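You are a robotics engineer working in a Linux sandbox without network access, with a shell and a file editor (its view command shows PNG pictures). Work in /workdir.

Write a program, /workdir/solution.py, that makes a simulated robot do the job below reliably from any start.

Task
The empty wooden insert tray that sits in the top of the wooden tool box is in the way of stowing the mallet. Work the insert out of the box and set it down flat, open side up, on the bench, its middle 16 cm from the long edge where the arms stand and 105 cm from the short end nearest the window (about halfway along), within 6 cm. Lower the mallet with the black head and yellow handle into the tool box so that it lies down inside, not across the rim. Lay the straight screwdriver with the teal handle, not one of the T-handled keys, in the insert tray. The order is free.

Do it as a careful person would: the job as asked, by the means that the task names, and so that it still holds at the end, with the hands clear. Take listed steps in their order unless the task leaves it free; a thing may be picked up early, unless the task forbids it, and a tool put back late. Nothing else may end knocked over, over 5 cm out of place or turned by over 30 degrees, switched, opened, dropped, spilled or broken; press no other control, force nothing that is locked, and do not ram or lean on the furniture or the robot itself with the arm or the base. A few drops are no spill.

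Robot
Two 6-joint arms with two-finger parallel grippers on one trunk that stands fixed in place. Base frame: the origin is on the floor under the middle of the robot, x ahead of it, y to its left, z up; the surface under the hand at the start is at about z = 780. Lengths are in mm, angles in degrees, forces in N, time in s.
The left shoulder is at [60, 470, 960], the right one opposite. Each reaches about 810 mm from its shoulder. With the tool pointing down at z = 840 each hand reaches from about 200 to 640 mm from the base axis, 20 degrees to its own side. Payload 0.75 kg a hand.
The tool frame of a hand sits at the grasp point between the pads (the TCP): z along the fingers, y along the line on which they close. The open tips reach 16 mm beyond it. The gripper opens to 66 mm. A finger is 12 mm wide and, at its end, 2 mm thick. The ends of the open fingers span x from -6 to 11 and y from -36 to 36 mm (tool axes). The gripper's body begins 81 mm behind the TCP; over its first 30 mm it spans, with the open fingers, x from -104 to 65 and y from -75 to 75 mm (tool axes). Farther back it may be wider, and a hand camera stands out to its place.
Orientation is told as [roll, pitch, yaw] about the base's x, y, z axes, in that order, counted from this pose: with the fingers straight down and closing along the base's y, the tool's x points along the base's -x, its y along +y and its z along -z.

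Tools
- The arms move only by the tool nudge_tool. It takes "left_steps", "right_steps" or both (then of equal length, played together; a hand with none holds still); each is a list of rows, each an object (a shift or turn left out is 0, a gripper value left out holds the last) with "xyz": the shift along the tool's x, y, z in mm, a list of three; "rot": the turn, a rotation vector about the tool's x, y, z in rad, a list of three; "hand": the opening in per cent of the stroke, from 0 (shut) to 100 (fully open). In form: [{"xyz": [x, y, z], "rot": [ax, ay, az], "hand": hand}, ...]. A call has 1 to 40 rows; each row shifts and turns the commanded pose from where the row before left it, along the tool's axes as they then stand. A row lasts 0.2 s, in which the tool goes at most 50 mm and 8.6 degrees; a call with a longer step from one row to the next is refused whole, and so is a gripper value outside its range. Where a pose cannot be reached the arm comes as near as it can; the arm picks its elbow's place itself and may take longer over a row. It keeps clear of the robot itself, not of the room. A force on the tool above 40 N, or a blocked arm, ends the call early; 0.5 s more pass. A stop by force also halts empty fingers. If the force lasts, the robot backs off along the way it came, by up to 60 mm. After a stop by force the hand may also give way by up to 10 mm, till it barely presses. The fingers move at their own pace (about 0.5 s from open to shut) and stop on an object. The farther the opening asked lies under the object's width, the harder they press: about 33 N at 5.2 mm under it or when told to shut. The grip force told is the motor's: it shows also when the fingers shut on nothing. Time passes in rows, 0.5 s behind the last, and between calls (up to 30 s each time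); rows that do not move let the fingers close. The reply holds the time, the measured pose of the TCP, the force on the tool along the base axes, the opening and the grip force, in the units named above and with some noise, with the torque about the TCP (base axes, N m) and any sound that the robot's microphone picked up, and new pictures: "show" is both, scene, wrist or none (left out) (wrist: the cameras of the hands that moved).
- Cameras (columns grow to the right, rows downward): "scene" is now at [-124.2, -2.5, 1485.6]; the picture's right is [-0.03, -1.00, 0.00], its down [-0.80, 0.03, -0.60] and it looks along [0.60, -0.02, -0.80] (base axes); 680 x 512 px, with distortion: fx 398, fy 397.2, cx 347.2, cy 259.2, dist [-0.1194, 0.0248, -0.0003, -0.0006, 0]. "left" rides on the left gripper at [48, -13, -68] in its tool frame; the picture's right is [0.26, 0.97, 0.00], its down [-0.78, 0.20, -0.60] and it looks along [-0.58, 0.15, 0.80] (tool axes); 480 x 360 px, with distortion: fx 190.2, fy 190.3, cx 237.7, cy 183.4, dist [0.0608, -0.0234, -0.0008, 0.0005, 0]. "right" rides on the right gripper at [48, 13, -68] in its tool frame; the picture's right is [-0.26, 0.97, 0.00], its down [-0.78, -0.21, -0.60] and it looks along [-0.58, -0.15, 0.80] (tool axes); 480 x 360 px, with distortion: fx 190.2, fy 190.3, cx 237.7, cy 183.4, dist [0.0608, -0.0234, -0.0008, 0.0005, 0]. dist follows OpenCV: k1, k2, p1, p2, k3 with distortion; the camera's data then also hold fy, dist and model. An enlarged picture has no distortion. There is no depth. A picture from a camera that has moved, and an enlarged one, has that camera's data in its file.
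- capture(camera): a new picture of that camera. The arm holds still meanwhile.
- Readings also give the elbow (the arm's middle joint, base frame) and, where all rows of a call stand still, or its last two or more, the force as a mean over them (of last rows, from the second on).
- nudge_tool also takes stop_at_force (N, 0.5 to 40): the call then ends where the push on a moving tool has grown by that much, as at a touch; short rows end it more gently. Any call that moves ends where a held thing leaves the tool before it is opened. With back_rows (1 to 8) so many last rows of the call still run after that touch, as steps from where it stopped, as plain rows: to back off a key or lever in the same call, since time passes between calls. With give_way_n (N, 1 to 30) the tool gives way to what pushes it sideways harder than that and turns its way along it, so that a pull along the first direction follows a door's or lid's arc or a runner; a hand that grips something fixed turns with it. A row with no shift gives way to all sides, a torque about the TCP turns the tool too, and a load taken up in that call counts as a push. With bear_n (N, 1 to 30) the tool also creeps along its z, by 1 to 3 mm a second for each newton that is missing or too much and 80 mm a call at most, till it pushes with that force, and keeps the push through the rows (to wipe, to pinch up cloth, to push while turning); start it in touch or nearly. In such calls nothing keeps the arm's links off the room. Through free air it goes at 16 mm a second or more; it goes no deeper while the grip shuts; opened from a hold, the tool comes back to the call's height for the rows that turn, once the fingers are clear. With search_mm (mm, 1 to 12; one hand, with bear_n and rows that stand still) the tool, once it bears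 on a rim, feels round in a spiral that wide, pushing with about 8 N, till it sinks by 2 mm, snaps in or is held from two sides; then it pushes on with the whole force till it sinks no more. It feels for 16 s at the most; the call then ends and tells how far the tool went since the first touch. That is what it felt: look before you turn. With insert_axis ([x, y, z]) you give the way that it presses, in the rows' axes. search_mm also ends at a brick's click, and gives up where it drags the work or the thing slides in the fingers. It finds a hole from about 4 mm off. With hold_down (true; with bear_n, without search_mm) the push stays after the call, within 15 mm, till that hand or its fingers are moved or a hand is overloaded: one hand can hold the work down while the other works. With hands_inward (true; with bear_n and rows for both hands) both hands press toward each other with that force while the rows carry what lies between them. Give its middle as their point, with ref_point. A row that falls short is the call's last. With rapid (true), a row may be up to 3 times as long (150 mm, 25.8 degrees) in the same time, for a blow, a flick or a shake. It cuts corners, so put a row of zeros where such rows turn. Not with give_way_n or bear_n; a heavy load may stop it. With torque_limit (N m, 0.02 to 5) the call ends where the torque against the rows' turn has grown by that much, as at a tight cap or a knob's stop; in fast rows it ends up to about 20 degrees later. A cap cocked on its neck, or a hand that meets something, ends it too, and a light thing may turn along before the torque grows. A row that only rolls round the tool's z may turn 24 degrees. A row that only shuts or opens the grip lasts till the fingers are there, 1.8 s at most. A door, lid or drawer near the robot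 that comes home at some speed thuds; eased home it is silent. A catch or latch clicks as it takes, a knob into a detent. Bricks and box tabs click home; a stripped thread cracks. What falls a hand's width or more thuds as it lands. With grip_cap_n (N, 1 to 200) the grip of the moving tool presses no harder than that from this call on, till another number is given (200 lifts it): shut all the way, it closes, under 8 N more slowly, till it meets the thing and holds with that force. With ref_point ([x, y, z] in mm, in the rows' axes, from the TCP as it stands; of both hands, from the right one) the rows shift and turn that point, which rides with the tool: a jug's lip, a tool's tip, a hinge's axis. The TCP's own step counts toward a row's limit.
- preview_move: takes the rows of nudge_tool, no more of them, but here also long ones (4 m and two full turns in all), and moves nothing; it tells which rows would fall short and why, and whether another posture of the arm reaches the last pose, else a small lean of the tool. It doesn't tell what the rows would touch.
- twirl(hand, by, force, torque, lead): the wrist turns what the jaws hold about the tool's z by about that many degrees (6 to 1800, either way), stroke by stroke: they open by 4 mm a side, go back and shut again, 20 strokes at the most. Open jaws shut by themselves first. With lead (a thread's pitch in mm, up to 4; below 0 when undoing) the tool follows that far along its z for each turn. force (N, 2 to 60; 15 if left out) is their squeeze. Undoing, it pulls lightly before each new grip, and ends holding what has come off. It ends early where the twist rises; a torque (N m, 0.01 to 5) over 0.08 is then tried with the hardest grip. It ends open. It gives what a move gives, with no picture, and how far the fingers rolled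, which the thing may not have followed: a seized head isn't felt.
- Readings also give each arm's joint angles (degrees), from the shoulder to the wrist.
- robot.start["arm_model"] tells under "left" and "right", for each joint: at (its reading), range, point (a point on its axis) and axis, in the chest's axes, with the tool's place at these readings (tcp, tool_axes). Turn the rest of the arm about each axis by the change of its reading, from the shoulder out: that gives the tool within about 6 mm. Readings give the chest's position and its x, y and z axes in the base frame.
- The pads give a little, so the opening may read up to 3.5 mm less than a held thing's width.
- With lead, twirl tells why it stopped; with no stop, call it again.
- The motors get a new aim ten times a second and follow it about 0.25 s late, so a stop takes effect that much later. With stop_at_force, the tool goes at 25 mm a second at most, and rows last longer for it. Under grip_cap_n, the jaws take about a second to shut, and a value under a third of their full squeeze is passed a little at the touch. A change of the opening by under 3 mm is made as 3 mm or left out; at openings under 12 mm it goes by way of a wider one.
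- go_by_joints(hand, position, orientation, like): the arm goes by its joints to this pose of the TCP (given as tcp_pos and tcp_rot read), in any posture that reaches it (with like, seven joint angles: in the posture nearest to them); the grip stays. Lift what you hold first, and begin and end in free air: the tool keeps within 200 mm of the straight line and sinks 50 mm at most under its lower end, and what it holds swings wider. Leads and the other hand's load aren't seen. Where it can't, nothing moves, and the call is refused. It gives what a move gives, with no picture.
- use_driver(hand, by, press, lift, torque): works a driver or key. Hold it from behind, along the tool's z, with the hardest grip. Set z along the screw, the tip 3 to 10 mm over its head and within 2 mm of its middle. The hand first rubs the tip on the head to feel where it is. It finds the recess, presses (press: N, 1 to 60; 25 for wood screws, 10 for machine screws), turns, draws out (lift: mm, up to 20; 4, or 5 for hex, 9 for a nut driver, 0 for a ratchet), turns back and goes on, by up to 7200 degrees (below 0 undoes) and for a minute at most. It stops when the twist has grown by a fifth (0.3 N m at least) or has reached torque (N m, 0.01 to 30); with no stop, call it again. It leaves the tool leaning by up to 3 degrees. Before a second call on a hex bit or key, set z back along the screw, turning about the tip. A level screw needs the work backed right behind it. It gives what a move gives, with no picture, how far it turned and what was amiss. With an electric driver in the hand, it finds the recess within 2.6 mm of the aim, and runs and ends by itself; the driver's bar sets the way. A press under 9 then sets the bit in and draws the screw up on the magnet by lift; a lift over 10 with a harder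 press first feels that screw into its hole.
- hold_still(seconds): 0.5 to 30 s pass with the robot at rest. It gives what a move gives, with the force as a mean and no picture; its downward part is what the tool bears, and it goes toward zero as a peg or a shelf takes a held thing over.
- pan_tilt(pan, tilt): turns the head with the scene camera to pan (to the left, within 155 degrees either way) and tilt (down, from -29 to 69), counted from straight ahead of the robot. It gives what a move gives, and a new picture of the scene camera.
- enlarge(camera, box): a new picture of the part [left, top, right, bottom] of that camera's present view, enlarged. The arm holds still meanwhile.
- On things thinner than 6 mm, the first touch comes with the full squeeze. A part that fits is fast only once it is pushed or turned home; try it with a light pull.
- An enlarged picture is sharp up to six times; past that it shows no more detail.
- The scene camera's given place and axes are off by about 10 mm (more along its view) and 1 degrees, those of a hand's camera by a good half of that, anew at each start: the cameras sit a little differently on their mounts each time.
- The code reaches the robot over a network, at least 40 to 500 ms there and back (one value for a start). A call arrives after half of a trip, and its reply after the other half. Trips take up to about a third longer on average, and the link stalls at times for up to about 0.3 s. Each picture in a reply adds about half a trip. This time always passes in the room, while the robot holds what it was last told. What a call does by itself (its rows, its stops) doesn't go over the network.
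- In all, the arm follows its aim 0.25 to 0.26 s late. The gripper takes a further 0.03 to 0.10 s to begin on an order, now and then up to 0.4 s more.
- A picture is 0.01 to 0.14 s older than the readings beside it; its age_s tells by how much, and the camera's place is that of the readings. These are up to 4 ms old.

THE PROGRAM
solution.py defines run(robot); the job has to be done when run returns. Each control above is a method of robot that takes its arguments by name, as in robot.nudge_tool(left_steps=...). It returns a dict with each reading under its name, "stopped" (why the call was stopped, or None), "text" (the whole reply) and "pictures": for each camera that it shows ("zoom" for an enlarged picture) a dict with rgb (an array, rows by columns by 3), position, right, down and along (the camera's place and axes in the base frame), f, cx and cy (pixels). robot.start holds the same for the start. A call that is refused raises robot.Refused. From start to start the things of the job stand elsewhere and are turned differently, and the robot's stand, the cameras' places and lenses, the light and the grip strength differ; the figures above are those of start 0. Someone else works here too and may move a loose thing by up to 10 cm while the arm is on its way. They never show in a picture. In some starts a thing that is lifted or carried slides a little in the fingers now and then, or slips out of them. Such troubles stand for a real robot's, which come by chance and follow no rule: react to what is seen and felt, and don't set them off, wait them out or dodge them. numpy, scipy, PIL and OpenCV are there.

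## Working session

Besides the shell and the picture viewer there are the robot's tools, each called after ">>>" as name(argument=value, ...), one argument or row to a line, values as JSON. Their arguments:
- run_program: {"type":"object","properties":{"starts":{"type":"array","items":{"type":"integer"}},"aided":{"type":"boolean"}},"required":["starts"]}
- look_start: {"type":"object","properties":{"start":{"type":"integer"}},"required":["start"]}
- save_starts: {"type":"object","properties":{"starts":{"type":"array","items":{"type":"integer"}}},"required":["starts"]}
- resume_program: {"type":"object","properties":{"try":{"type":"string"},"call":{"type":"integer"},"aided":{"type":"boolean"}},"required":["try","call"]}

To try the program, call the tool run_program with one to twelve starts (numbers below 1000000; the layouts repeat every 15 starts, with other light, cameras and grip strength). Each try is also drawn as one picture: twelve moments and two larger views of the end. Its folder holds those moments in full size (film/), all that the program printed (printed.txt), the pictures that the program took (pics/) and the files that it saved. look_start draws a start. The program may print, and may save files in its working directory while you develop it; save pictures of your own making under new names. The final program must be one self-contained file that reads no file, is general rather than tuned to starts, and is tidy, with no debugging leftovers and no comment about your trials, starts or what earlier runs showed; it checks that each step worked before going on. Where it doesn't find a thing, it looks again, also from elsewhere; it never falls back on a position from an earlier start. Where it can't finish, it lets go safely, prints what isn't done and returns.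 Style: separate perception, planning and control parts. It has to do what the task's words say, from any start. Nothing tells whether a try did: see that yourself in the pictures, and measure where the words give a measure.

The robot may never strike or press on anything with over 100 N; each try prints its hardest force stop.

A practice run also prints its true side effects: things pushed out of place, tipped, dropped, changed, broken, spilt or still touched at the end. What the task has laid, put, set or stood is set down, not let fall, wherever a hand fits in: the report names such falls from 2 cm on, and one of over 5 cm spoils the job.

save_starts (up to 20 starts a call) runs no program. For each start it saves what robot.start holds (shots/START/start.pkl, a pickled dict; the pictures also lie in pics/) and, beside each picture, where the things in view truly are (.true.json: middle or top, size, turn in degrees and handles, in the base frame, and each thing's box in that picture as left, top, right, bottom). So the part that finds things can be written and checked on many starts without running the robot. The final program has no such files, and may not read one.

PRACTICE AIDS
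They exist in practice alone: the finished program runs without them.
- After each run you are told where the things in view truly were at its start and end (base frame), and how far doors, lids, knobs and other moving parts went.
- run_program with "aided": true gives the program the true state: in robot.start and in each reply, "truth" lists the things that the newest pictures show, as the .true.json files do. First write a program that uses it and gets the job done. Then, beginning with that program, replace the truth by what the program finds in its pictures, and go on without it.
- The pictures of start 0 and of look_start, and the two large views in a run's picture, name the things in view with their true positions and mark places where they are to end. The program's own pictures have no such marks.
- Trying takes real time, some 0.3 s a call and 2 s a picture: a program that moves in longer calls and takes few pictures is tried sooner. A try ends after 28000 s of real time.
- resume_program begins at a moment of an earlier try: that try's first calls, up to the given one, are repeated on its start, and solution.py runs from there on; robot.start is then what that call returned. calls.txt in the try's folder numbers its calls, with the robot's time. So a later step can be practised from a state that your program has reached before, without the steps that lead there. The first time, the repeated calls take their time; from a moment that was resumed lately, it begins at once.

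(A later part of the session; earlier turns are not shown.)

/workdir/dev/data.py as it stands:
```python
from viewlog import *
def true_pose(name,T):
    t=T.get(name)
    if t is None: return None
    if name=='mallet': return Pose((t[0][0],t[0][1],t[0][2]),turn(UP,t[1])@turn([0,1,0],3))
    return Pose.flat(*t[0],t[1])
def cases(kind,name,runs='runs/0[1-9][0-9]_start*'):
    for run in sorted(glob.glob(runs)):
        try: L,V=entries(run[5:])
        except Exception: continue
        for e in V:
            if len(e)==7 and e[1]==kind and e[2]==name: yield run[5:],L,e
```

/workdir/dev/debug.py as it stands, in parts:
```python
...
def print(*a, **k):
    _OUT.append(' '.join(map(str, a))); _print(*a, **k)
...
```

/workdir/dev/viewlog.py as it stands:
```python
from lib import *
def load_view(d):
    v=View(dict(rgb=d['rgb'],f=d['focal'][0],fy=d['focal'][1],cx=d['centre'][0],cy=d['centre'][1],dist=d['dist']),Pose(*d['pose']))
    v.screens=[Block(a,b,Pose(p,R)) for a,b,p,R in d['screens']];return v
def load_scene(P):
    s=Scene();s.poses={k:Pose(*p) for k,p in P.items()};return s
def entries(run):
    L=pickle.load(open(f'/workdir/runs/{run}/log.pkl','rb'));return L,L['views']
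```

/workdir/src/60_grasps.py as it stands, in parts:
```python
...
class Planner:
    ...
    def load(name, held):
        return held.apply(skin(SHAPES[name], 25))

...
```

>>> run_program(
  starts=[210,211,212,213,214,215,216,217,218,219],
  aided=false,
)

```text
start 210: the program ran to its end; ended at 337 s after 161 calls; force stops 0; side effects: none; picture: runs/030_start210/film.png
truly, at the start (base frame, mm): tool tray middle [340.0, 69.0, 942.0], turned -90.0 degrees; stone workbench top [800.0, 340.0, 780.0], turned -90.0 degrees; rubber mallet middle [480.0, -365.0, 809.0], turned 20.0 degrees; wooden tool box middle [347.0, -20.0, 869.0], turned -90.0 degrees; teal screwdriver middle [492.0, 334.0, 789.0], turned 89.0 degrees; tool tray top [340.0, 69.0, 934.0], turned -90.0 degrees; adjustable spanner middle [259.0, -85.0, 798.0], turned -89.0 degrees; long T-handle hex key middle [324.0, 50.0, 795.0], turned -96.0 degrees; 13 mm spanner middle [394.0, 34.0, 794.0], turned -78.0 degrees; long red screwdriver middle [435.0, -78.0, 800.0], turned -91.0 degrees
truly, at the end (base frame, mm): tool tray middle [333.0, 323.0, 794.0], turned -90.0 degrees; stone workbench top [800.0, 340.0, 780.0], turned -90.0 degrees; rubber mallet middle [335.0, -6.0, 826.0], turned -89.0 degrees; wooden tool box middle [347.0, -20.0, 869.0], turned -90.0 degrees; teal screwdriver middle [332.0, 326.0, 794.0], turned 46.0 degrees; tool tray top [333.0, 323.0, 786.0], turned -90.0 degrees; clutch rotor middle [425.0, 725.0, 840.0], turned to -0.0 degrees (shut 0.0, open 360.0); primer bulb middle [395.0, 788.0, 873.0], slid to -0.0 (shut 0.0, open 6.0); stripped engine middle [451.0, 747.0, 844.0], turned -90.0 degrees; spark plug middle [508.0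, -558.0, 791.0], turned -78.0 degrees; choke lever middle [437.0, 821.0, 893.0], turned to 0.0 degrees (shut 0.0, open 60.0); spark plug middle [547.0, -568.0, 790.0], turned -107.0 degrees; short T-spanner middle [544.0, 560.0, 786.0], turned 18.0 degrees; steel parts tray middle [540.0, -590.0, 791.0], turned -86.0 degrees
truly, parts that move: clutch rotor turns from 0 (shut) to 360 (open) degrees: -0 at the start, -0 to -0 on the way, -0 at the end; primer bulb slides from 0 (shut) to 6 (open) mm: -0 at the start, -0 to -0 on the way, -0 at the end; choke lever turns from 0 (shut) to 60 (open) degrees: 0 at the start, 0 to 0 on the way, 0 at the end; clutch drum turns from 0 (shut) to 360 (open) degrees: 0 at the start, 0 to 0 on the way, 0 at the end
Trying again: the mallet has slipped out.
Trying again: the screwdriver has slipped out.
Done.

start 211: the program ran to its end; ended at 285 s after 141 calls; force stops 0; side effects: none; picture: runs/030_start211/film.png
truly, at the start (base frame, mm): tool tray middle [390.0, 69.0, 942.0], turned -90.0 degrees; stone workbench top [850.0, 340.0, 780.0], turned -90.0 degrees; rubber mallet middle [711.0, -275.0, 809.0], turned -140.0 degrees; wooden tool box middle [397.0, -20.0, 869.0], turned -90.0 degrees; teal screwdriver middle [588.0, 289.0, 789.0], turned 91.0 degrees; tool tray top [390.0, 69.0, 934.0], turned -90.0 degrees; adjustable spanner middle [309.0, -85.0, 798.0], turned -89.0 degrees; long T-handle hex key middle [374.0, 50.0, 795.0], turned -96.0 degrees; 13 mm spanner middle [444.0, 34.0, 794.0], turned -78.0 degrees; long red screwdriver middle [485.0, -78.0, 800.0], turned -91.0 degrees
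truly, at the end (base frame, mm): tool tray middle [391.0, 331.0, 794.0], turned -91.0 degrees; stone workbench top [850.0, 340.0, 780.0], turned -90.0 degrees; rubber mallet middle [383.0, -20.0, 829.0], turned -89.0 degrees; wooden tool box middle [397.0, -20.0, 869.0], turned -90.0 degrees; teal screwdriver middle [392.0, 329.0, 795.0], turned 44.0 degrees; tool tray top [391.0, 331.0, 786.0], turned -91.0 degrees; primer bulb middle [445.0, 788.0, 873.0], slid to -0.0 (shut 0.0, open 6.0); clutch rotor middle [475.0, 725.0, 840.0], turned to -0.0 degrees (shut 0.0, open 360.0); stripped engine middle [501.0, 747.0, 844.0], turned -90.0 degrees; choke lever middle [487.0, 821.0, 893.0], turned to 0.0 degrees (shut 0.0, open 60.0); spark plug middle [558.0, -558.0, 791.0], turned -78.0 degrees
truly, parts that move: clutch rotor turns from 0 (shut) to 360 (open) degrees: -0 at the start, -0 to -0 on the way, -0 at the end; primer bulb slides from 0 (shut) to 6 (open) mm: -0 at the start, -0 to -0 on the way, -0 at the end; choke lever turns from 0 (shut) to 60 (open) degrees: 0 at the start, 0 to 0 on the way, 0 at the end; clutch drum turns from 0 (shut) to 360 (open) degrees: 0 at the start, 0 to 0 on the way, 0 at the end
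Done.

start 212: the program ran to its end; ended at 321 s after 137 calls; force stops 0; side effects: none; picture: runs/030_start212/film.png
truly, at the start (base frame, mm): tool tray middle [390.0, 119.0, 942.0], turned -90.0 degrees; stone workbench top [850.0, 390.0, 780.0], turned -90.0 degrees; rubber mallet middle [598.0, -301.0, 809.0], turned -2.0 degrees; wooden tool box middle [397.0, 30.0, 869.0], turned -90.0 degrees; teal screwdriver middle [646.0, 316.0, 789.0], turned 168.0 degrees; tool tray top [390.0, 119.0, 934.0], turned -90.0 degrees; adjustable spanner middle [309.0, -35.0, 798.0], turned -89.0 degrees; long T-handle hex key middle [374.0, 100.0, 795.0], turned -96.0 degrees; 13 mm spanner middle [444.0, 84.0, 794.0], turned -78.0 degrees; long red screwdriver middle [485.0, -28.0, 800.0], turned -91.0 degrees
truly, at the end (base frame, mm): tool tray middle [397.0, 380.0, 794.0], turned -90.0 degrees; stone workbench top [850.0, 390.0, 780.0], turned -90.0 degrees; rubber mallet middle [397.0, 31.0, 826.0], turned -91.0 degrees; wooden tool box middle [397.0, 30.0, 869.0], turned -90.0 degrees; teal screwdriver middle [397.0, 377.0, 795.0], turned -149.0 degrees; tool tray top [397.0, 380.0, 786.0], turned -90.0 degrees; clutch rotor middle [475.0, 775.0, 840.0], turned to -0.0 degrees (shut 0.0, open 360.0); primer bulb middle [445.0, 838.0, 873.0], slid to -0.0 (shut 0.0, open 6.0); spark plug middle [558.0, -508.0, 791.0], turned -78.0 degrees
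truly, parts that move: clutch rotor turns from 0 (shut) to 360 (open) degrees: -0 at the start, -0 to -0 on the way, -0 at the end; primer bulb slides from 0 (shut) to 6 (open) mm: -0 at the start, -0 to -0 on the way, -0 at the end; clutch drum turns from 0 (shut) to 360 (open) degrees: 0 at the start, 0 to 0 on the way, 0 at the end; choke lever turns from 0 (shut) to 60 (open) degrees: 0 at the start, 0 to 0 on the way, 0 at the end; clutch rotor turns from 0 (shut) to 360 (open) degrees: -0 at the start, -0 to -0 on the way, -0 at the end; clutch rotor turns from 0 (shut) to 360 (open) degrees: 0 at the start, 0 to 0 on the way, 0 at the end
Done.

start 213: the program ran to its end; ended at 261 s after 138 calls; force stops 0; side effects: none; picture: runs/030_start213/film.png
truly, at the start (base frame, mm): tool tray middle [340.0, 69.0, 942.0], turned -90.0 degrees; stone workbench top [800.0, 340.0, 780.0], turned -90.0 degrees; rubber mallet middle [561.0, -301.0, 809.0], turned -177.0 degrees; wooden tool box middle [347.0, -20.0, 869.0], turned -90.0 degrees; teal screwdriver middle [621.0, 245.0, 789.0], turned -6.0 degrees; tool tray top [340.0, 69.0, 934.0], turned -90.0 degrees; adjustable spanner middle [259.0, -85.0, 798.0], turned -89.0 degrees; long T-handle hex key middle [324.0, 50.0, 795.0], turned -96.0 degrees; 13 mm spanner middle [394.0, 34.0, 794.0], turned -78.0 degrees; long red screwdriver middle [435.0, -78.0, 800.0], turned -91.0 degrees
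truly, at the end (base frame, mm): tool tray middle [350.0, 327.0, 794.0], turned -90.0 degrees; stone workbench top [800.0, 340.0, 780.0], turned -90.0 degrees; rubber mallet middle [347.0, -19.0, 826.0], turned -91.0 degrees; wooden tool box middle [347.0, -20.0, 869.0], turned -90.0 degrees; teal screwdriver middle [357.0, 328.0, 795.0], turned 30.0 degrees; tool tray top [350.0, 327.0, 786.0], turned -90.0 degrees; clutch rotor middle [425.0, 725.0, 840.0], turned to -0.0 degrees (shut 0.0, open 360.0); primer bulb middle [395.0, 788.0, 873.0], slid to -0.0 (shut 0.0, open 6.0); stripped engine middle [451.0, 747.0, 844.0], turned -90.0 degrees; choke lever middle [437.0, 821.0, 893.0], turned to 0.0 degrees (shut 0.0, open 60.0); spark plug middle [508.0, -558.0, 791.0], turned -78.0 degrees; spark plug middle [547.0, -568.0, 790.0], turned -107.0 degrees; short T-spanner middle [544.0, 560.0, 786.0], turned 18.0 degrees; steel parts tray middle [540.0, -590.0, 791.0], turned -86.0 degrees
truly, parts that move: clutch rotor turns from 0 (shut) to 360 (open) degrees: -0 at the start, -0 to -0 on the way, -0 at the end; primer bulb slides from 0 (shut) to 6 (open) mm: -0 at the start, -0 to -0 on the way, -0 at the end; choke lever turns from 0 (shut) to 60 (open) degrees: 0 at the start, 0 to 0 on the way, 0 at the end; clutch drum turns from 0 (shut) to 360 (open) degrees: 0 at the start, 0 to 0 on the way, 0 at the end
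Trying again: the tray has slipped out.
Done.

start 214: the program ran to its end; ended at 446 s after 212 calls; force stops 0; side effects: none; picture: runs/030_start214/film.png
truly, at the start (base frame, mm): tool tray middle [440.0, 119.0, 942.0], turned -90.0 degrees; stone workbench top [900.0, 390.0, 780.0], turned -90.0 degrees; rubber mallet middle [675.0, -311.0, 809.0], turned 168.0 degrees; wooden tool box middle [447.0, 30.0, 869.0], turned -90.0 degrees; teal screwdriver middle [652.0, 361.0, 789.0], turned 90.0 degrees; tool tray top [440.0, 119.0, 934.0], turned -90.0 degrees; 13 mm spanner middle [494.0, 84.0, 794.0], turned -78.0 degrees; adjustable spanner middle [359.0, -35.0, 798.0], turned -89.0 degrees; long red screwdriver middle [535.0, -28.0, 800.0], turned -91.0 degrees
truly, at the end (base frame, mm): tool tray middle [444.0, 380.0, 794.0], turned -91.0 degrees; stone workbench top [900.0, 390.0, 780.0], turned -90.0 degrees; rubber mallet middle [444.0, 29.0, 826.0], turned -89.0 degrees; wooden tool box middle [447.0, 30.0, 869.0], turned -90.0 degrees; teal screwdriver middle [444.0, 378.0, 795.0], turned 45.0 degrees; tool tray top [444.0, 380.0, 786.0], turned -91.0 degrees
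truly, parts that move: clutch drum turns from 0 (shut) to 360 (open) degrees: 0 at the start, 0 to 0 on the way, 0 at the end; clutch rotor turns from 0 (shut) to 360 (open) degrees: 0 at the start, 0 to 0 on the way, -0 at the end; clutch rotor turns from 0 (shut) to 360 (open) degrees: -0 at the start, -0 to -0 on the way, -0 at the end; clutch rotor turns from 0 (shut) to 360 (open) degrees: 0 at the start, 0 to 0 on the way, 0 at the end
Trying again: the tray has slipped out.
Trying again: the tray has slipped out.
Trying again: the mallet could not be carried to its place in this grip.
Done.

start 215: the program ran to its end; ended at 285 s after 146 calls; force stops 1, the hardest at 40 N; side effects: none; picture: runs/030_start215/film.png
truly, at the start (base frame, mm): tool tray middle [333.0, 65.0, 942.0], turned -90.0 degrees; stone workbench top [800.0, 340.0, 780.0], turned -90.0 degrees; rubber mallet middle [575.0, -387.0, 809.0], turned -12.0 degrees; wooden tool box middle [340.0, -24.0, 869.0], turned -90.0 degrees; teal screwdriver middle [529.0, 300.0, 789.0], turned -115.0 degrees; tool tray top [333.0, 65.0, 934.0], turned -90.0 degrees; adjustable spanner middle [252.0, -89.0, 798.0], turned -89.0 degrees; long T-handle hex key middle [317.0, 46.0, 795.0], turned -96.0 degrees; long red screwdriver middle [428.0, -82.0, 800.0], turned -91.0 degrees; 13 mm spanner middle [387.0, 30.0, 794.0], turned -78.0 degrees
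truly, at the end (base frame, mm): tool tray middle [344.0, 332.0, 794.0], turned -90.0 degrees; stone workbench top [800.0, 340.0, 780.0], turned -90.0 degrees; rubber mallet middle [343.0, -24.0, 826.0], turned -91.0 degrees; wooden tool box middle [340.0, -24.0, 869.0], turned -90.0 degrees; teal screwdriver middle [344.0, 328.0, 795.0], turned -135.0 degrees; tool tray top [344.0, 332.0, 786.0], turned -90.0 degrees; clutch rotor middle [425.0, 725.0, 840.0], turned to -0.0 degrees (shut 0.0, open 360.0); primer bulb middle [395.0, 787.0, 873.0], slid to -0.0 (shut 0.0, open 6.0); stripped engine middle [451.0, 747.0, 844.0], turned -90.0 degrees; choke lever middle [437.0, 821.0, 893.0], turned to 0.0 degrees (shut 0.0, open 60.0); spark plug middle [508.0, -559.0, 791.0], turned -78.0 degrees; short T-spanner middle [544.0, 560.0, 786.0], turned 18.0 degrees; spark plug middle [547.0, -568.0, 790.0], turned -107.0 degrees; steel parts tray middle [540.0, -590.0, 791.0], turned -86.0 degrees
truly, parts that move: clutch rotor turns from 0 (shut) to 360 (open) degrees: -0 at the start, -0 to -0 on the way, -0 at the end; primer bulb slides from 0 (shut) to 6 (open) mm: -0 at the start, -0 to -0 on the way, -0 at the end; choke lever turns from 0 (shut) to 60 (open) degrees: 0 at the start, 0 to 0 on the way, 0 at the end; clutch drum turns from 0 (shut) to 360 (open) degrees: 0 at the start, 0 to 0 on the way, 0 at the end; clutch rotor turns from 0 (shut) to 360 (open) degrees: -0 at the start, -0 to -0 on the way, -0 at the end; clutch rotor turns from 0 (shut) to 360 (open) degrees: 0 at the start, 0 to 0 on the way, 0 at the end
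Trying again: the fingers missed the screwdriver.
Done.

start 216: the program ran to its end; ended at 237 s after 124 calls; force stops 0; side effects: none; picture: runs/030_start216/film.png
truly, at the start (base frame, mm): tool tray middle [390.0, 69.0, 942.0], turned -90.0 degrees; stone workbench top [850.0, 340.0, 780.0], turned -90.0 degrees; rubber mallet middle [516.0, -342.0, 809.0], turned 15.0 degrees; wooden tool box middle [397.0, -20.0, 869.0], turned -90.0 degrees; teal screwdriver middle [618.0, 233.0, 789.0], turned -147.0 degrees; tool tray top [390.0, 69.0, 934.0], turned -90.0 degrees; adjustable spanner middle [309.0, -85.0, 798.0], turned -89.0 degrees; 13 mm spanner middle [444.0, 34.0, 794.0], turned -78.0 degrees; long red screwdriver middle [485.0, -78.0, 800.0], turned -91.0 degrees
truly, at the end (base frame, mm): tool tray middle [398.0, 331.0, 794.0], turned -90.0 degrees; stone workbench top [850.0, 340.0, 780.0], turned -90.0 degrees; rubber mallet middle [392.0, -19.0, 826.0], turned -89.0 degrees; wooden tool box middle [397.0, -20.0, 869.0], turned -90.0 degrees; teal screwdriver middle [398.0, 325.0, 795.0], turned 150.0 degrees; tool tray top [398.0, 331.0, 786.0], turned -90.0 degrees; clutch rotor middle [475.0, 725.0, 840.0], turned to -0.0 degrees (shut 0.0, open 360.0); primer bulb middle [445.0, 788.0, 873.0], slid to -0.0 (shut 0.0, open 6.0); stripped engine middle [501.0, 747.0, 844.0], turned -90.0 degrees; choke lever middle [487.0, 821.0, 893.0], turned to 0.0 degrees (shut 0.0, open 60.0); spark plug middle [558.0, -558.0, 791.0], turned -78.0 degrees
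truly, parts that move: primer bulb slides from 0 (shut) to 6 (open) mm: -0 at the start, -0 to -0 on the way, -0 at the end; clutch rotor turns from 0 (shut) to 360 (open) degrees: -0 at the start, -0 to -0 on the way, -0 at the end; choke lever turns from 0 (shut) to 60 (open) degrees: 0 at the start, 0 to 0 on the way, 0 at the end; clutch drum turns from 0 (shut) to 360 (open) degrees: 0 at the start, 0 to 0 on the way, 0 at the end
Done.

start 217: the program ran to its end; ended at 265 s after 125 calls; force stops 0; side effects: none; picture: runs/030_start217/film.png
truly, at the start (base frame, mm): tool tray middle [440.0, 69.0, 942.0], turned -90.0 degrees; stone workbench top [900.0, 340.0, 780.0], turned -90.0 degrees; rubber mallet middle [570.0, -310.0, 809.0], turned -177.0 degrees; wooden tool box middle [447.0, -20.0, 869.0], turned -90.0 degrees; teal screwdriver middle [636.0, 349.0, 789.0], turned 68.0 degrees; tool tray top [440.0, 69.0, 934.0], turned -90.0 degrees; 13 mm spanner middle [494.0, 34.0, 794.0], turned -78.0 degrees; long red screwdriver middle [535.0, -78.0, 800.0], turned -91.0 degrees
truly, at the end (base frame, mm): tool tray middle [443.0, 330.0, 794.0], turned -1.0 degrees; stone workbench top [900.0, 340.0, 780.0], turned -90.0 degrees; rubber mallet middle [447.0, -21.0, 826.0], turned -87.0 degrees; wooden tool box middle [447.0, -20.0, 869.0], turned -90.0 degrees; teal screwdriver middle [440.0, 323.0, 795.0], turned 134.0 degrees; tool tray top [443.0, 330.0, 786.0], turned -1.0 degrees; primer bulb middle [495.0, 788.0, 873.0], slid to -0.0 (shut 0.0, open 6.0); clutch rotor middle [525.0, 725.0, 840.0], turned to -0.0 degrees (shut 0.0, open 360.0)
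truly, parts that move: primer bulb slides from 0 (shut) to 6 (open) mm: -0 at the start, -0 to -0 on the way, -0 at the end; clutch rotor turns from 0 (shut) to 360 (open) degrees: -0 at the start, -0 to -0 on the way, -0 at the end; clutch drum turns from 0 (shut) to 360 (open) degrees: 0 at the start, 0 to 0 on the way, 0 at the end
Done.

start 218: the program ran to its end; ended at 452 s after 182 calls; force stops 0; side effects: none; picture: runs/030_start218/film.png
truly, at the start (base frame, mm): tool tray middle [390.0, 119.0, 942.0], turned -90.0 degrees; stone workbench top [850.0, 390.0, 780.0], turned -90.0 degrees; rubber mallet middle [706.0, -123.0, 809.0], turned -173.0 degrees; wooden tool box middle [397.0, 30.0, 869.0], turned -90.0 degrees; teal screwdriver middle [575.0, 345.0, 789.0], turned -95.0 degrees; tool tray top [390.0, 119.0, 934.0], turned -90.0 degrees; adjustable spanner middle [309.0, -35.0, 798.0], turned -89.0 degrees; long T-handle hex key middle [374.0, 100.0, 795.0], turned -96.0 degrees; 13 mm spanner middle [444.0, 84.0, 794.0], turned -78.0 degrees; long red screwdriver middle [485.0, -28.0, 800.0], turned -91.0 degrees
truly, at the end (base frame, mm): tool tray middle [396.0, 378.0, 794.0], turned -90.0 degrees; stone workbench top [850.0, 390.0, 780.0], turned -90.0 degrees; rubber mallet middle [391.0, 28.0, 826.0], turned -89.0 degrees; wooden tool box middle [397.0, 30.0, 869.0], turned -90.0 degrees; teal screwdriver middle [398.0, 379.0, 795.0], turned -166.0 degrees; tool tray top [396.0, 378.0, 786.0], turned -90.0 degrees; clutch rotor middle [475.0, 775.0, 840.0], turned to -0.0 degrees (shut 0.0, open 360.0); spark plug middle [558.0, -508.0, 791.0], turned -78.0 degrees; primer bulb middle [445.0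, 838.0, 873.0], slid to -0.0 (shut 0.0, open 6.0)
truly, parts that move: clutch rotor turns from 0 (shut) to 360 (open) degrees: -0 at the start, -0 to -0 on the way, -0 at the end; primer bulb slides from 0 (shut) to 6 (open) mm: -0 at the start, -0 to -0 on the way, -0 at the end; clutch drum turns from 0 (shut) to 360 (open) degrees: 0 at the start, 0 to 0 on the way, 0 at the end; choke lever turns from 0 (shut) to 60 (open) degrees: 0 at the start, 0 to 0 on the way, 0 at the end; clutch rotor turns from 0 (shut) to 360 (open) degrees: -0 at the start, -0 to -0 on the way, -0 at the end; clutch rotor turns from 0 (shut) to 360 (open) degrees: 0 at the start, 0 to 0 on the way, 0 at the end
Trying again: the screwdriver has slipped out.
Done.

start 219: the program ran to its end; ended at 258 s after 126 calls; force stops 0; side effects: none; picture: runs/030_start219/film.png
truly, at the start (base frame, mm): tool tray middle [390.0, 69.0, 942.0], turned -90.0 degrees; stone workbench top [850.0, 340.0, 780.0], turned -90.0 degrees; rubber mallet middle [618.0, -320.0, 809.0], turned -170.0 degrees; wooden tool box middle [397.0, -20.0, 869.0], turned -90.0 degrees; teal screwdriver middle [681.0, 241.0, 789.0], turned -148.0 degrees; tool tray top [390.0, 69.0, 934.0], turned -90.0 degrees; adjustable spanner middle [309.0, -85.0, 798.0], turned -89.0 degrees; long T-handle hex key middle [374.0, 50.0, 795.0], turned -96.0 degrees; 13 mm spanner middle [444.0, 34.0, 794.0], turned -78.0 degrees; long red screwdriver middle [485.0, -78.0, 800.0], turned -91.0 degrees
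truly, at the end (base frame, mm): tool tray middle [369.0, 330.0, 794.0], turned -89.0 degrees; stone workbench top [850.0, 340.0, 780.0], turned -90.0 degrees; rubber mallet middle [399.0, -22.0, 826.0], turned -90.0 degrees; wooden tool box middle [397.0, -20.0, 869.0], turned -90.0 degrees; teal screwdriver middle [365.0, 330.0, 795.0], turned -150.0 degrees; tool tray top [369.0, 330.0, 786.0], turned -89.0 degrees; clutch rotor middle [475.0, 725.0, 840.0], turned to -0.0 degrees (shut 0.0, open 360.0); primer bulb middle [445.0, 787.0, 873.0], slid to -0.0 (shut 0.0, open 6.0); stripped engine middle [501.0, 747.0, 844.0], turned -90.0 degrees; spark plug middle [558.0, -559.0, 791.0], turned -78.0 degrees; choke lever middle [487.0, 821.0, 893.0], turned to 0.0 degrees (shut 0.0, open 60.0)
truly, parts that move: clutch rotor turns from 0 (shut) to 360 (open) degrees: -0 at the start, -0 to -0 on the way, -0 at the end; choke lever turns from 0 (shut) to 60 (open) degrees: 0 at the start, 0 to 0 on the way, 0 at the end; primer bulb slides from 0 (shut) to 6 (open) mm: -0 at the start, -0 to -0 on the way, -0 at the end; clutch drum turns from 0 (shut) to 360 (open) degrees: 0 at the start, 0 to 0 on the way, 0 at the end
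Done.
```

```bash
cd /workdir && python dev/brief.py 030_start210 030_start213 030_start214 030_start215 030_start218 030_start219; cat dev/t56.py
```

```text
030_start210 
  15 r tray_pull 0.10 t25 f1 w5.9 f-1 
  33 l tray_pick 0.27 t0 f1 w5.9 h(13,8°) h(14,4°) s f-2 
  60 r mallet_pick 0.23 t20 f0 w19.1 !left 
   !! Trying again: the mallet has slipped out. 
  78 r mallet_pick 0.23 t20 f-0 w19.1 h(50 -0 -6;1°) h(42 0 -1;4°) s f-0 s f9 
  114 l screwdriver_pick 0.45 t10 f3 w16.4 !left 
   !! Trying again: the screwdriver has slipped out. 
  133 l screwdriver_pick 1.26 t35 s f4 w16.4 h(30 -6 16;1°) h(31 -5 18;1°) s f-1
030_start213 
  15 r tray_pull 0.10 t25 f5 w5.6 f0 
  35 l tray_pick 0.08 t0 f0 w5.6 h(3,1°) !left 
   !! Trying again: the tray has slipped out. 
  54 l tray_pick 0.00 t0 f2 w5.6 h(5,2°) s f-2 
  75 r mallet_pick 0.51 t5 
  78 r mallet_pick 0.15 t5 f2 w19.0 h(58 -1 -8;2°) h(58 0 -7;16°) s f0 s f10 
  112 l screwdriver_pick 0.10 t10 f2 w16.0 h(4 0 8;1°) h(4 -0 8;0°) s f1
030_start214 
  15 l tray_pull 0.90 t35 
  15 r tray_pull 0.79 t35 s f3 w5.6 f1 
  35 l tray_pick 0.25 t10 f2 w5.6 !left 
   !! Trying again: the tray has slipped out. 
  51 l tray_pick 0.31 t10 f2 w5.6 !left 
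   !! Trying again: the tray has slipped out. 
  70 l tray_pick 0.36 t10 f1 w5.6 h(1,1°) h(6,1°) s f0 
  94 r mallet_pick 0.78 t15 
  94 r mallet_pull 0.03 t11 s s f1 w19.5 f-0 
  116 r mallet_pick 0.34 t10 s f2 w19.1 h(66 -0 1;24°) s f18 
   !! Trying again: the mallet could not be carried to its place in this grip. 
  143 r mallet_pick 0.28 t5 s f1 w19.1 h(56 0 -5;2°) h(57 1 -5;1°) s s f-1 s s f14 
  180 l screwdriver_pick 0.55 t22 f3 w15.8 h(12 2 12;0°) h(13 2 13;1°) h(13 2 13;0°) s f0
030_start215 
  15 r tray_pull 0.10 t25 f2 w5.7 f0 
  33 l tray_pick 0.16 t0 f2 w5.7 h(7,4°) h(6,2°) s f0 
  59 r mallet_pick 0.43 t25 f-0 w19.1 h(49 -1 -11;0°) h(49 -1 -12;2°) s f-2 s f6 
  99 l screwdriver_pick 0.00 t0 s f6 !40N w36.5 
   !! Trying again: the fingers missed the screwdriver. 
  117 l screwdriver_pick 0.00 t0 f4 w16.3 h(4 -0 9;1°) h(3 -0 9;0°) s f-0
030_start218 
  15 l tray_pull 0.58 t35 
  15 r tray_pull 0.50 t35 s f5 w5.8 f0 
  34 l tray_pick 0.15 t0 f1 w5.5 h(3,0°) h(6,1°) s f-2 
  59 r mallet_pull 1.08 t44 f2 w26.6 f-4 
  81 r mallet_pick 0.89 t15 
  81 r mallet_pull 0.24 t25 f0 w19.9 f0 
  101 r mallet_pick 0.09 t5 
  105 r mallet_pick 0.24 t5 f1 w19.1 h(59 -1 -8;1°) h(61 -1 -10;1°) s f-0 s f7 
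  138 l screwdriver_pick 0.23 t0 f0 w16.2 !left 
   !! Trying again: the screwdriver has slipped out. 
  157 l screwdriver_pick 0.28 t0 f1 w16.1 h(-23 0 11;2°) h(-23 -0 10;0°) s f-1
030_start219 
  15 l tray_pull 0.87 t10 
  15 r tray_pull 0.19 t25 s f7 w5.6 f0 
  36 l tray_pick 0.10 t10 f1 w5.6 h(2,1°) h(9,2°) f-6 
  59 r mallet_pick 0.11 t10 s f6 w19.2 h(63 -1 -5;2°) h(65 -1 -6;2°) f-2 s f9 no-mal 
  98 l screwdriver_pick 0.60 t41 f2 w16.0 h(11 -3 15;1°) h(7 -3 16;1°) h(6 -3 15;0°) s f-2 no-mal
from data import *
for run in sorted(glob.glob('runs/0[12][0-9]_start*')):
    try: L=pickle.load(open(run+'/log.pkl','rb'));log=L['log'];log[0][2]
    except Exception: continue
    for i,e in enumerate(log):
        r=e[-1]
        if r.get('stopped') and 'left the' in r['stopped']:
            h='left' if '(left' in r['stopped'] else 'right'
            j=max(k for k in range(i) if any(row.get('hand')==0 for row in log[k][1].get(h+'_steps',[])))
            p0=np.array(log[j][-1][h+'_tcp_pos'])
            print(run[5:],i+1,'w',log[j][-1][h+'_gripper_width'],r['stopped'][11:17],[(round(x[-1]['time']-log[j][-1]['time'],1),(x[-1][h+'_tcp_pos']-p0).round().tolist()) for x in log[j+1:i+1] if 'time' in x[-1]])
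```

```bash
cd /workdir && python dev/t56.py 2>&1 | cut -c1-230 | tail -22; sed -i 's/runs\/0\[12\]\[0-9\]_start/runs\/03[0-9]_start/' dev/t56.py; python dev/t56.py | cut -c1-230; grep -n "^\[\(9[89]\|10[0-9]\|11[0-2]\)\]" runs/030_start215/dbg.txt | cut -c1-200 | head -24
```

```text
015_start47 42 w 5.8 row 4  [(2.5, [-3.0, 5.0, 58.0])]
015_start47 62 w 5.7 row 28 [(1.7, [2.0, 0.0, 48.0]), (2.8, [0.0, -0.0, 56.0]), (3.9, [0.0, -1.0, 57.0]), (14.1, [6.0, 311.0, -80.0])]
015_start47 80 w 21.4 row 7  [(1.7, [-1.0, -2.0, 33.0]), (2.8, [-1.0, -2.0, 34.0]), (8.0, [-90.0, -17.0, 102.0])]
016_start48 96 w 5.7 row 4  [(2.0, [3.0, -4.0, 55.0])]
016_start48 209 w 5.7 row 3  [(1.8, [3.0, -3.0, 59.0])]
017_start48 120 w 18.9 row 12 [(1.4, [-3.0, -2.0, 4.0]), (2.8, [3.0, -0.0, 69.0]), (3.6, [3.0, -0.0, 70.0]), (7.8, [-4.0, -21.0, 71.0])]
019_start68 198 w 16.1 row 5  [(1.7, [6.0, -2.0, 32.0]), (2.8, [6.0, -2.0, 33.0]), (9.2, [-41.0, 5.0, 98.0])]
022_start120 128 w 16.0 row 1  [(1.5, [-2.0, -2.0, 31.0]), (2.6, [-2.0, -2.0, 33.0])]
022_start127 111 w 15.9 row 6  [(1.4, [-5.0, -0.0, 31.0]), (2.2, [-4.0, 0.0, 32.0]), (7.4, [-75.0, 15.0, 103.0])]
022_start133 44 w 5.6 row 4  [(2.2, [1.0, -3.0, 56.0])]
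023_start125 49 w 5.5 row 5  [(1.4, [0.0, -1.0, 46.0]), (2.2, [1.0, -1.0, 47.0]), (7.5, [-6.0, 10.0, 104.0])]
023_start127 47 w 5.7 row 5  [(1.3, [1.0, -1.0, 43.0]), (2.0, [-1.0, -1.0, 58.0]), (2.8, [-1.0, -1.0, 59.0]), (8.3, [-25.0, 34.0, 90.0])]
024_start139 52 w 5.5 row 8  [(1.5, [5.0, -0.0, 48.0]), (2.3, [6.0, -0.0, 50.0]), (5.6, [-2.0, 74.0, 63.0])]
026_start165 68 w 5.7 row 14 [(1.1, [4.0, 3.0, 11.0]), (2.0, [4.0, 3.0, 12.0]), (6.5, [3.0, 217.0, 16.0])]
026_start168 71 w 5.7 row 24 [(1.3, [-1.0, -0.0, 20.0]), (2.3, [-1.0, -1.0, 20.0]), (8.9, [-3.0, 176.0, -83.0])]
028_start180 166 w 16.0 row 2  [(1.4, [0.0, -0.0, 39.0]), (2.2, [1.0, -0.0, 40.0]), (7.1, [-142.0, 1.0, 57.0]), (7.9, [-142.0, 1.0, 56.0]), (10.3, [-136.0, -2.0, 45.0]), (11.8, [-136.0, -3.0, 36.0]), (13.8, [-137.0, -4.0, 16.0]), 
028_start189 82 w 19.1 row 36 [(1.6, [-8.0, 4.0, 24.0]), (2.6, [-4.0, 4.0, 40.0]), (3.6, [-4.0, 4.0, 41.0]), (14.3, [-134.0, 232.0, 240.0])]
030_start210 72 w 19.1 row 1  [(1.6, [-4.0, -11.0, 25.0]), (2.7, [0.0, -10.0, 44.0]), (3.9, [2.0, -8.0, 50.0])]
030_start210 127 w 16.4 row 4  [(2.3, [-4.0, 0.0, 39.0])]
030_start213 48 w 5.6 row 27 [(1.3, [3.0, -1.0, 48.0]), (2.1, [3.0, -2.0, 49.0]), (9.0, [2.0, 321.0, -40.0])]
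030_start214 45 w 5.6 row 4  [(2.2, [0.0, 1.0, 53.0])]
030_start214 64 w 5.6 row 4  [(2.2, [1.0, -2.0, 56.0])]
030_start218 151 w 16.2 row 4  [(2.4, [4.0, -0.0, 38.0])]
73:[98] locate mallet True [ 335.2 -156.1 821.3] 89.6
74:[99] locate screwdriver True [538.8 336. 789. ] -115.0
75:[99] pick l screwdriver_pick 0.00 [537.5 333.3 797. ] x-115 t0>-180
76:[101] move2 l [537.5 333.3 857. ] x-115 t0>-180 off [-4.7 0.8 -5.6] 1.1 lead [ 3.9 -1.1 -1. ] F [-15. 3. 1.] w 65.8
77:[102] hand l [-1.9 2.6 6.7] [0.4 0.9 0.2]
78:[102] locate screwdriver True [546. 342.9 789. ] -115.2
79:[104] move1 l [544.7 340.2 833. ] x-115 t0>-180 off [-2.5 -0.5 0.3] 0.4 lead [ 4. -0.5 -0.8] F [-15. 4. 3.] w 45.8
80:[106] STOP row 7 (left hand): changed li
81:[109] feel 6.1 l [544.7 340.2 797. ] x-115 t0>-180 off [-0.6 0.1 6.4] 0.4 lead [-2.4 0.3 -0.2] F [15. -4. 1.] w 45.1
82:[110] touch [544.8 339.8 803.4] F [ 5. -1. 13.]
83:[111] STOP row 1 (left hand): passed its limit at 40 N (the readings are from after the
84:[111] jaws 0 -> 36.5 F [ 4. -1. 0.] grip 0.1 dz 0.3
```

```bash
cd /workdir && cat dev/sv.py; grep -n "^\[\(11[2-9]\|12[0-9]\|13[0-2]\)\]" runs/030_start215/dbg.txt | cut -c1-200 | head -24; python - <<'E'
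import pickle
L=pickle.load(open('runs/030_start215/log.pkl','rb'))['log']
for i in range(103,112):
    c,k,r=L[i]; print(i+1,{a:b for a,b in k.items() if a!='left_steps'},len(k.get('left_steps',[])),r['left_tcp_pos'],r['left_force'],r['left_gripper_width'],r['left_grasp_force'],(r['stopped'] or '')[:200])
E
```

```text
# usage: sv.py run call[:viewindex] ...   draws logged views with the estimate (red) and the truth (green)
from viewlog import *
def outline_pts(name,pose):
    if name in('box','tray'): return pose.apply(BOX_PIECES if name=='box' else TRAY_PIECES).reshape(-1,3)
    f=MALLET_FINDER if name=='mallet' else DRIVER_FINDER
    return pose.apply(np.concatenate([f.whole.centres]+([np.outer(np.linspace(35,120,9),(1,0,0))] if name!='mallet' else [])))
if __name__=='__main__':
    ims=[];run=None
    for a in sys.argv[1:]:
        if 'start' in a: run=a;L,V=entries(run);continue
        n,_,k=a.partition(':');e=[e for e in V if e[0]==int(n) and e[2]!='box'] or [e for e in V if e[0]==int(n)]
        e=e[-1];v=load_view(e[3][int(k or -1)]);s=load_scene(e[4]);sets=[]
        if e[2] in s.poses: sets.append((outline_pts(e[2],s.poses[e[2]]),(0,0,255)))
        im=draw(v,sets,1);im=cv2.resize(im,(480,360));cv2.putText(im,f'{run[4:]} {a} {e[1]} {e[2]}',(4,14),0,.45,(255,0,255),1);ims.append(im)
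    while len(ims)%3: ims.append(ims[0]*0)
    cv2.imwrite('view/a.png',np.vstack([np.hstack(ims[i:i+3]) for i in range(0,len(ims),3)]))
85:[113] move1 l [544.7 340.2 857. ] x-115 t0>-180 off [ 3. -1.7 2.4] 0.9 lead [ 3.1 0.2 15.6] F [ 0. -1. -8.] w 46.4
87:[114] move2 l [ 300.1 520. 1149.9] x180 t0>-180 off [-0.8 2.7 1.6] 0.9 lead [-0.9 -1.5 7.8] F [ 2. -1. -6.] w 46.4
88:[115] locate tray True [341.4 328.9 780. ] -0.3
89:[116] locate mallet True [ 334.3 -155.9 821.3] 89.0
90:[117] locate screwdriver True [536.1 340.2 789. ] -115.4
91:[117] pick l screwdriver_pick 0.00 [534.8 337.5 797. ] x-115 t0>-180
92:[119] move2 l [534.8 337.5 857. ] x-115 t0>-180 off [ 0.9 -2.1 1.4] 1.1 lead [ 1.3 -0.8 -6.3] F [-15. 5. 1.] w 66.0
93:[120] hand l [-4.2 1.7 4.4] [0.4 0.5 0.4]
94:[120] locate screwdriver True [540. 343.1 789. ] -115.5
95:[123] move1 l [538.7 340.4 833. ] x-115 t0>-180 off [ 3.1 -0.4 0.2] 0.4 lead [-0.4 0.2 -4.7] F [-16. 4. 1.] w 46.0
96:[128] feel 3.8 l [538.7 340.4 797. ] x-115 t0>-180 off [1. 0. 3.8] 0.4 lead [ -5.8 1.3 -12.4] F [-2. 1. 14.] w 46.9
97:[129] touch [539.4 340.5 800.8] F [ 2. -1. 8.]
98:[130] jaws 0 -> 16.3 F [-13. 4. 8.] grip 23.9 dz 0.6
99:[131] move1 l [538.7 340.4 843. ] x-115 t0>-180 off [ 2.4 -0.6 -6.3] 0.4 lead [ 4.2 -2. 14.6] F [-0. 1. -9.] w 16.3
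100:[132] hand l [-4.4 1.7 5.2] [ 0.7 -0.1 0.2]
101:[132] locate tray True [341.4 328.7 780. ] -0.3
104 {} 2 [543.4, 336.7, 826.6] [-15.1, 3.5, 2.6] 45.8 0.0 
105 {} 2 [544.2, 336.4, 818.3] [1.9, -1.2, 5.1] 45.8 0.1 
106 {'stop_at_force': 12.0} 7 [542.9, 337.6, 796.5] [5.6, -1.0, 4.3] 46.6 2.9 stopped in row 7 (left hand): the force on the tool changed by as much as was asked; the commanded pose now lies on the row's line, as far along as the tool got
107 {} 3 [546.1, 336.8, 796.7] [-20.7, 5.2, 11.6] 47.1 3.9 
108 {} 2 [546.8, 336.7, 796.5] [-4.0, 1.2, 22.3] 48.0 4.8 
109 {} 2 [545.3, 337.3, 796.7] [15.2, -4.0, 1.3] 45.1 0.1 
110 {'bear_n': 4.0, 'insert_axis': [-0.008726535498373931, 0.010471385382793984, 0.9999070945174657]} 6 [546.0, 336.8, 796.7] [4.8, -1.0, 13.2] 46.9 2.6 
111 {} 2 [545.6, 337.2, 797.0] [4.2, -1.4, 0.4] 36.5 0.1 stopped in row 1 (left hand): the force on the tool passed its limit at 40 N (the readings are from after the stop); the commanded pose is now the measured one
112 {} 2 [544.4, 336.8, 797.1] [-10.8, 2.4, -0.2] 46.4 0.1 
```

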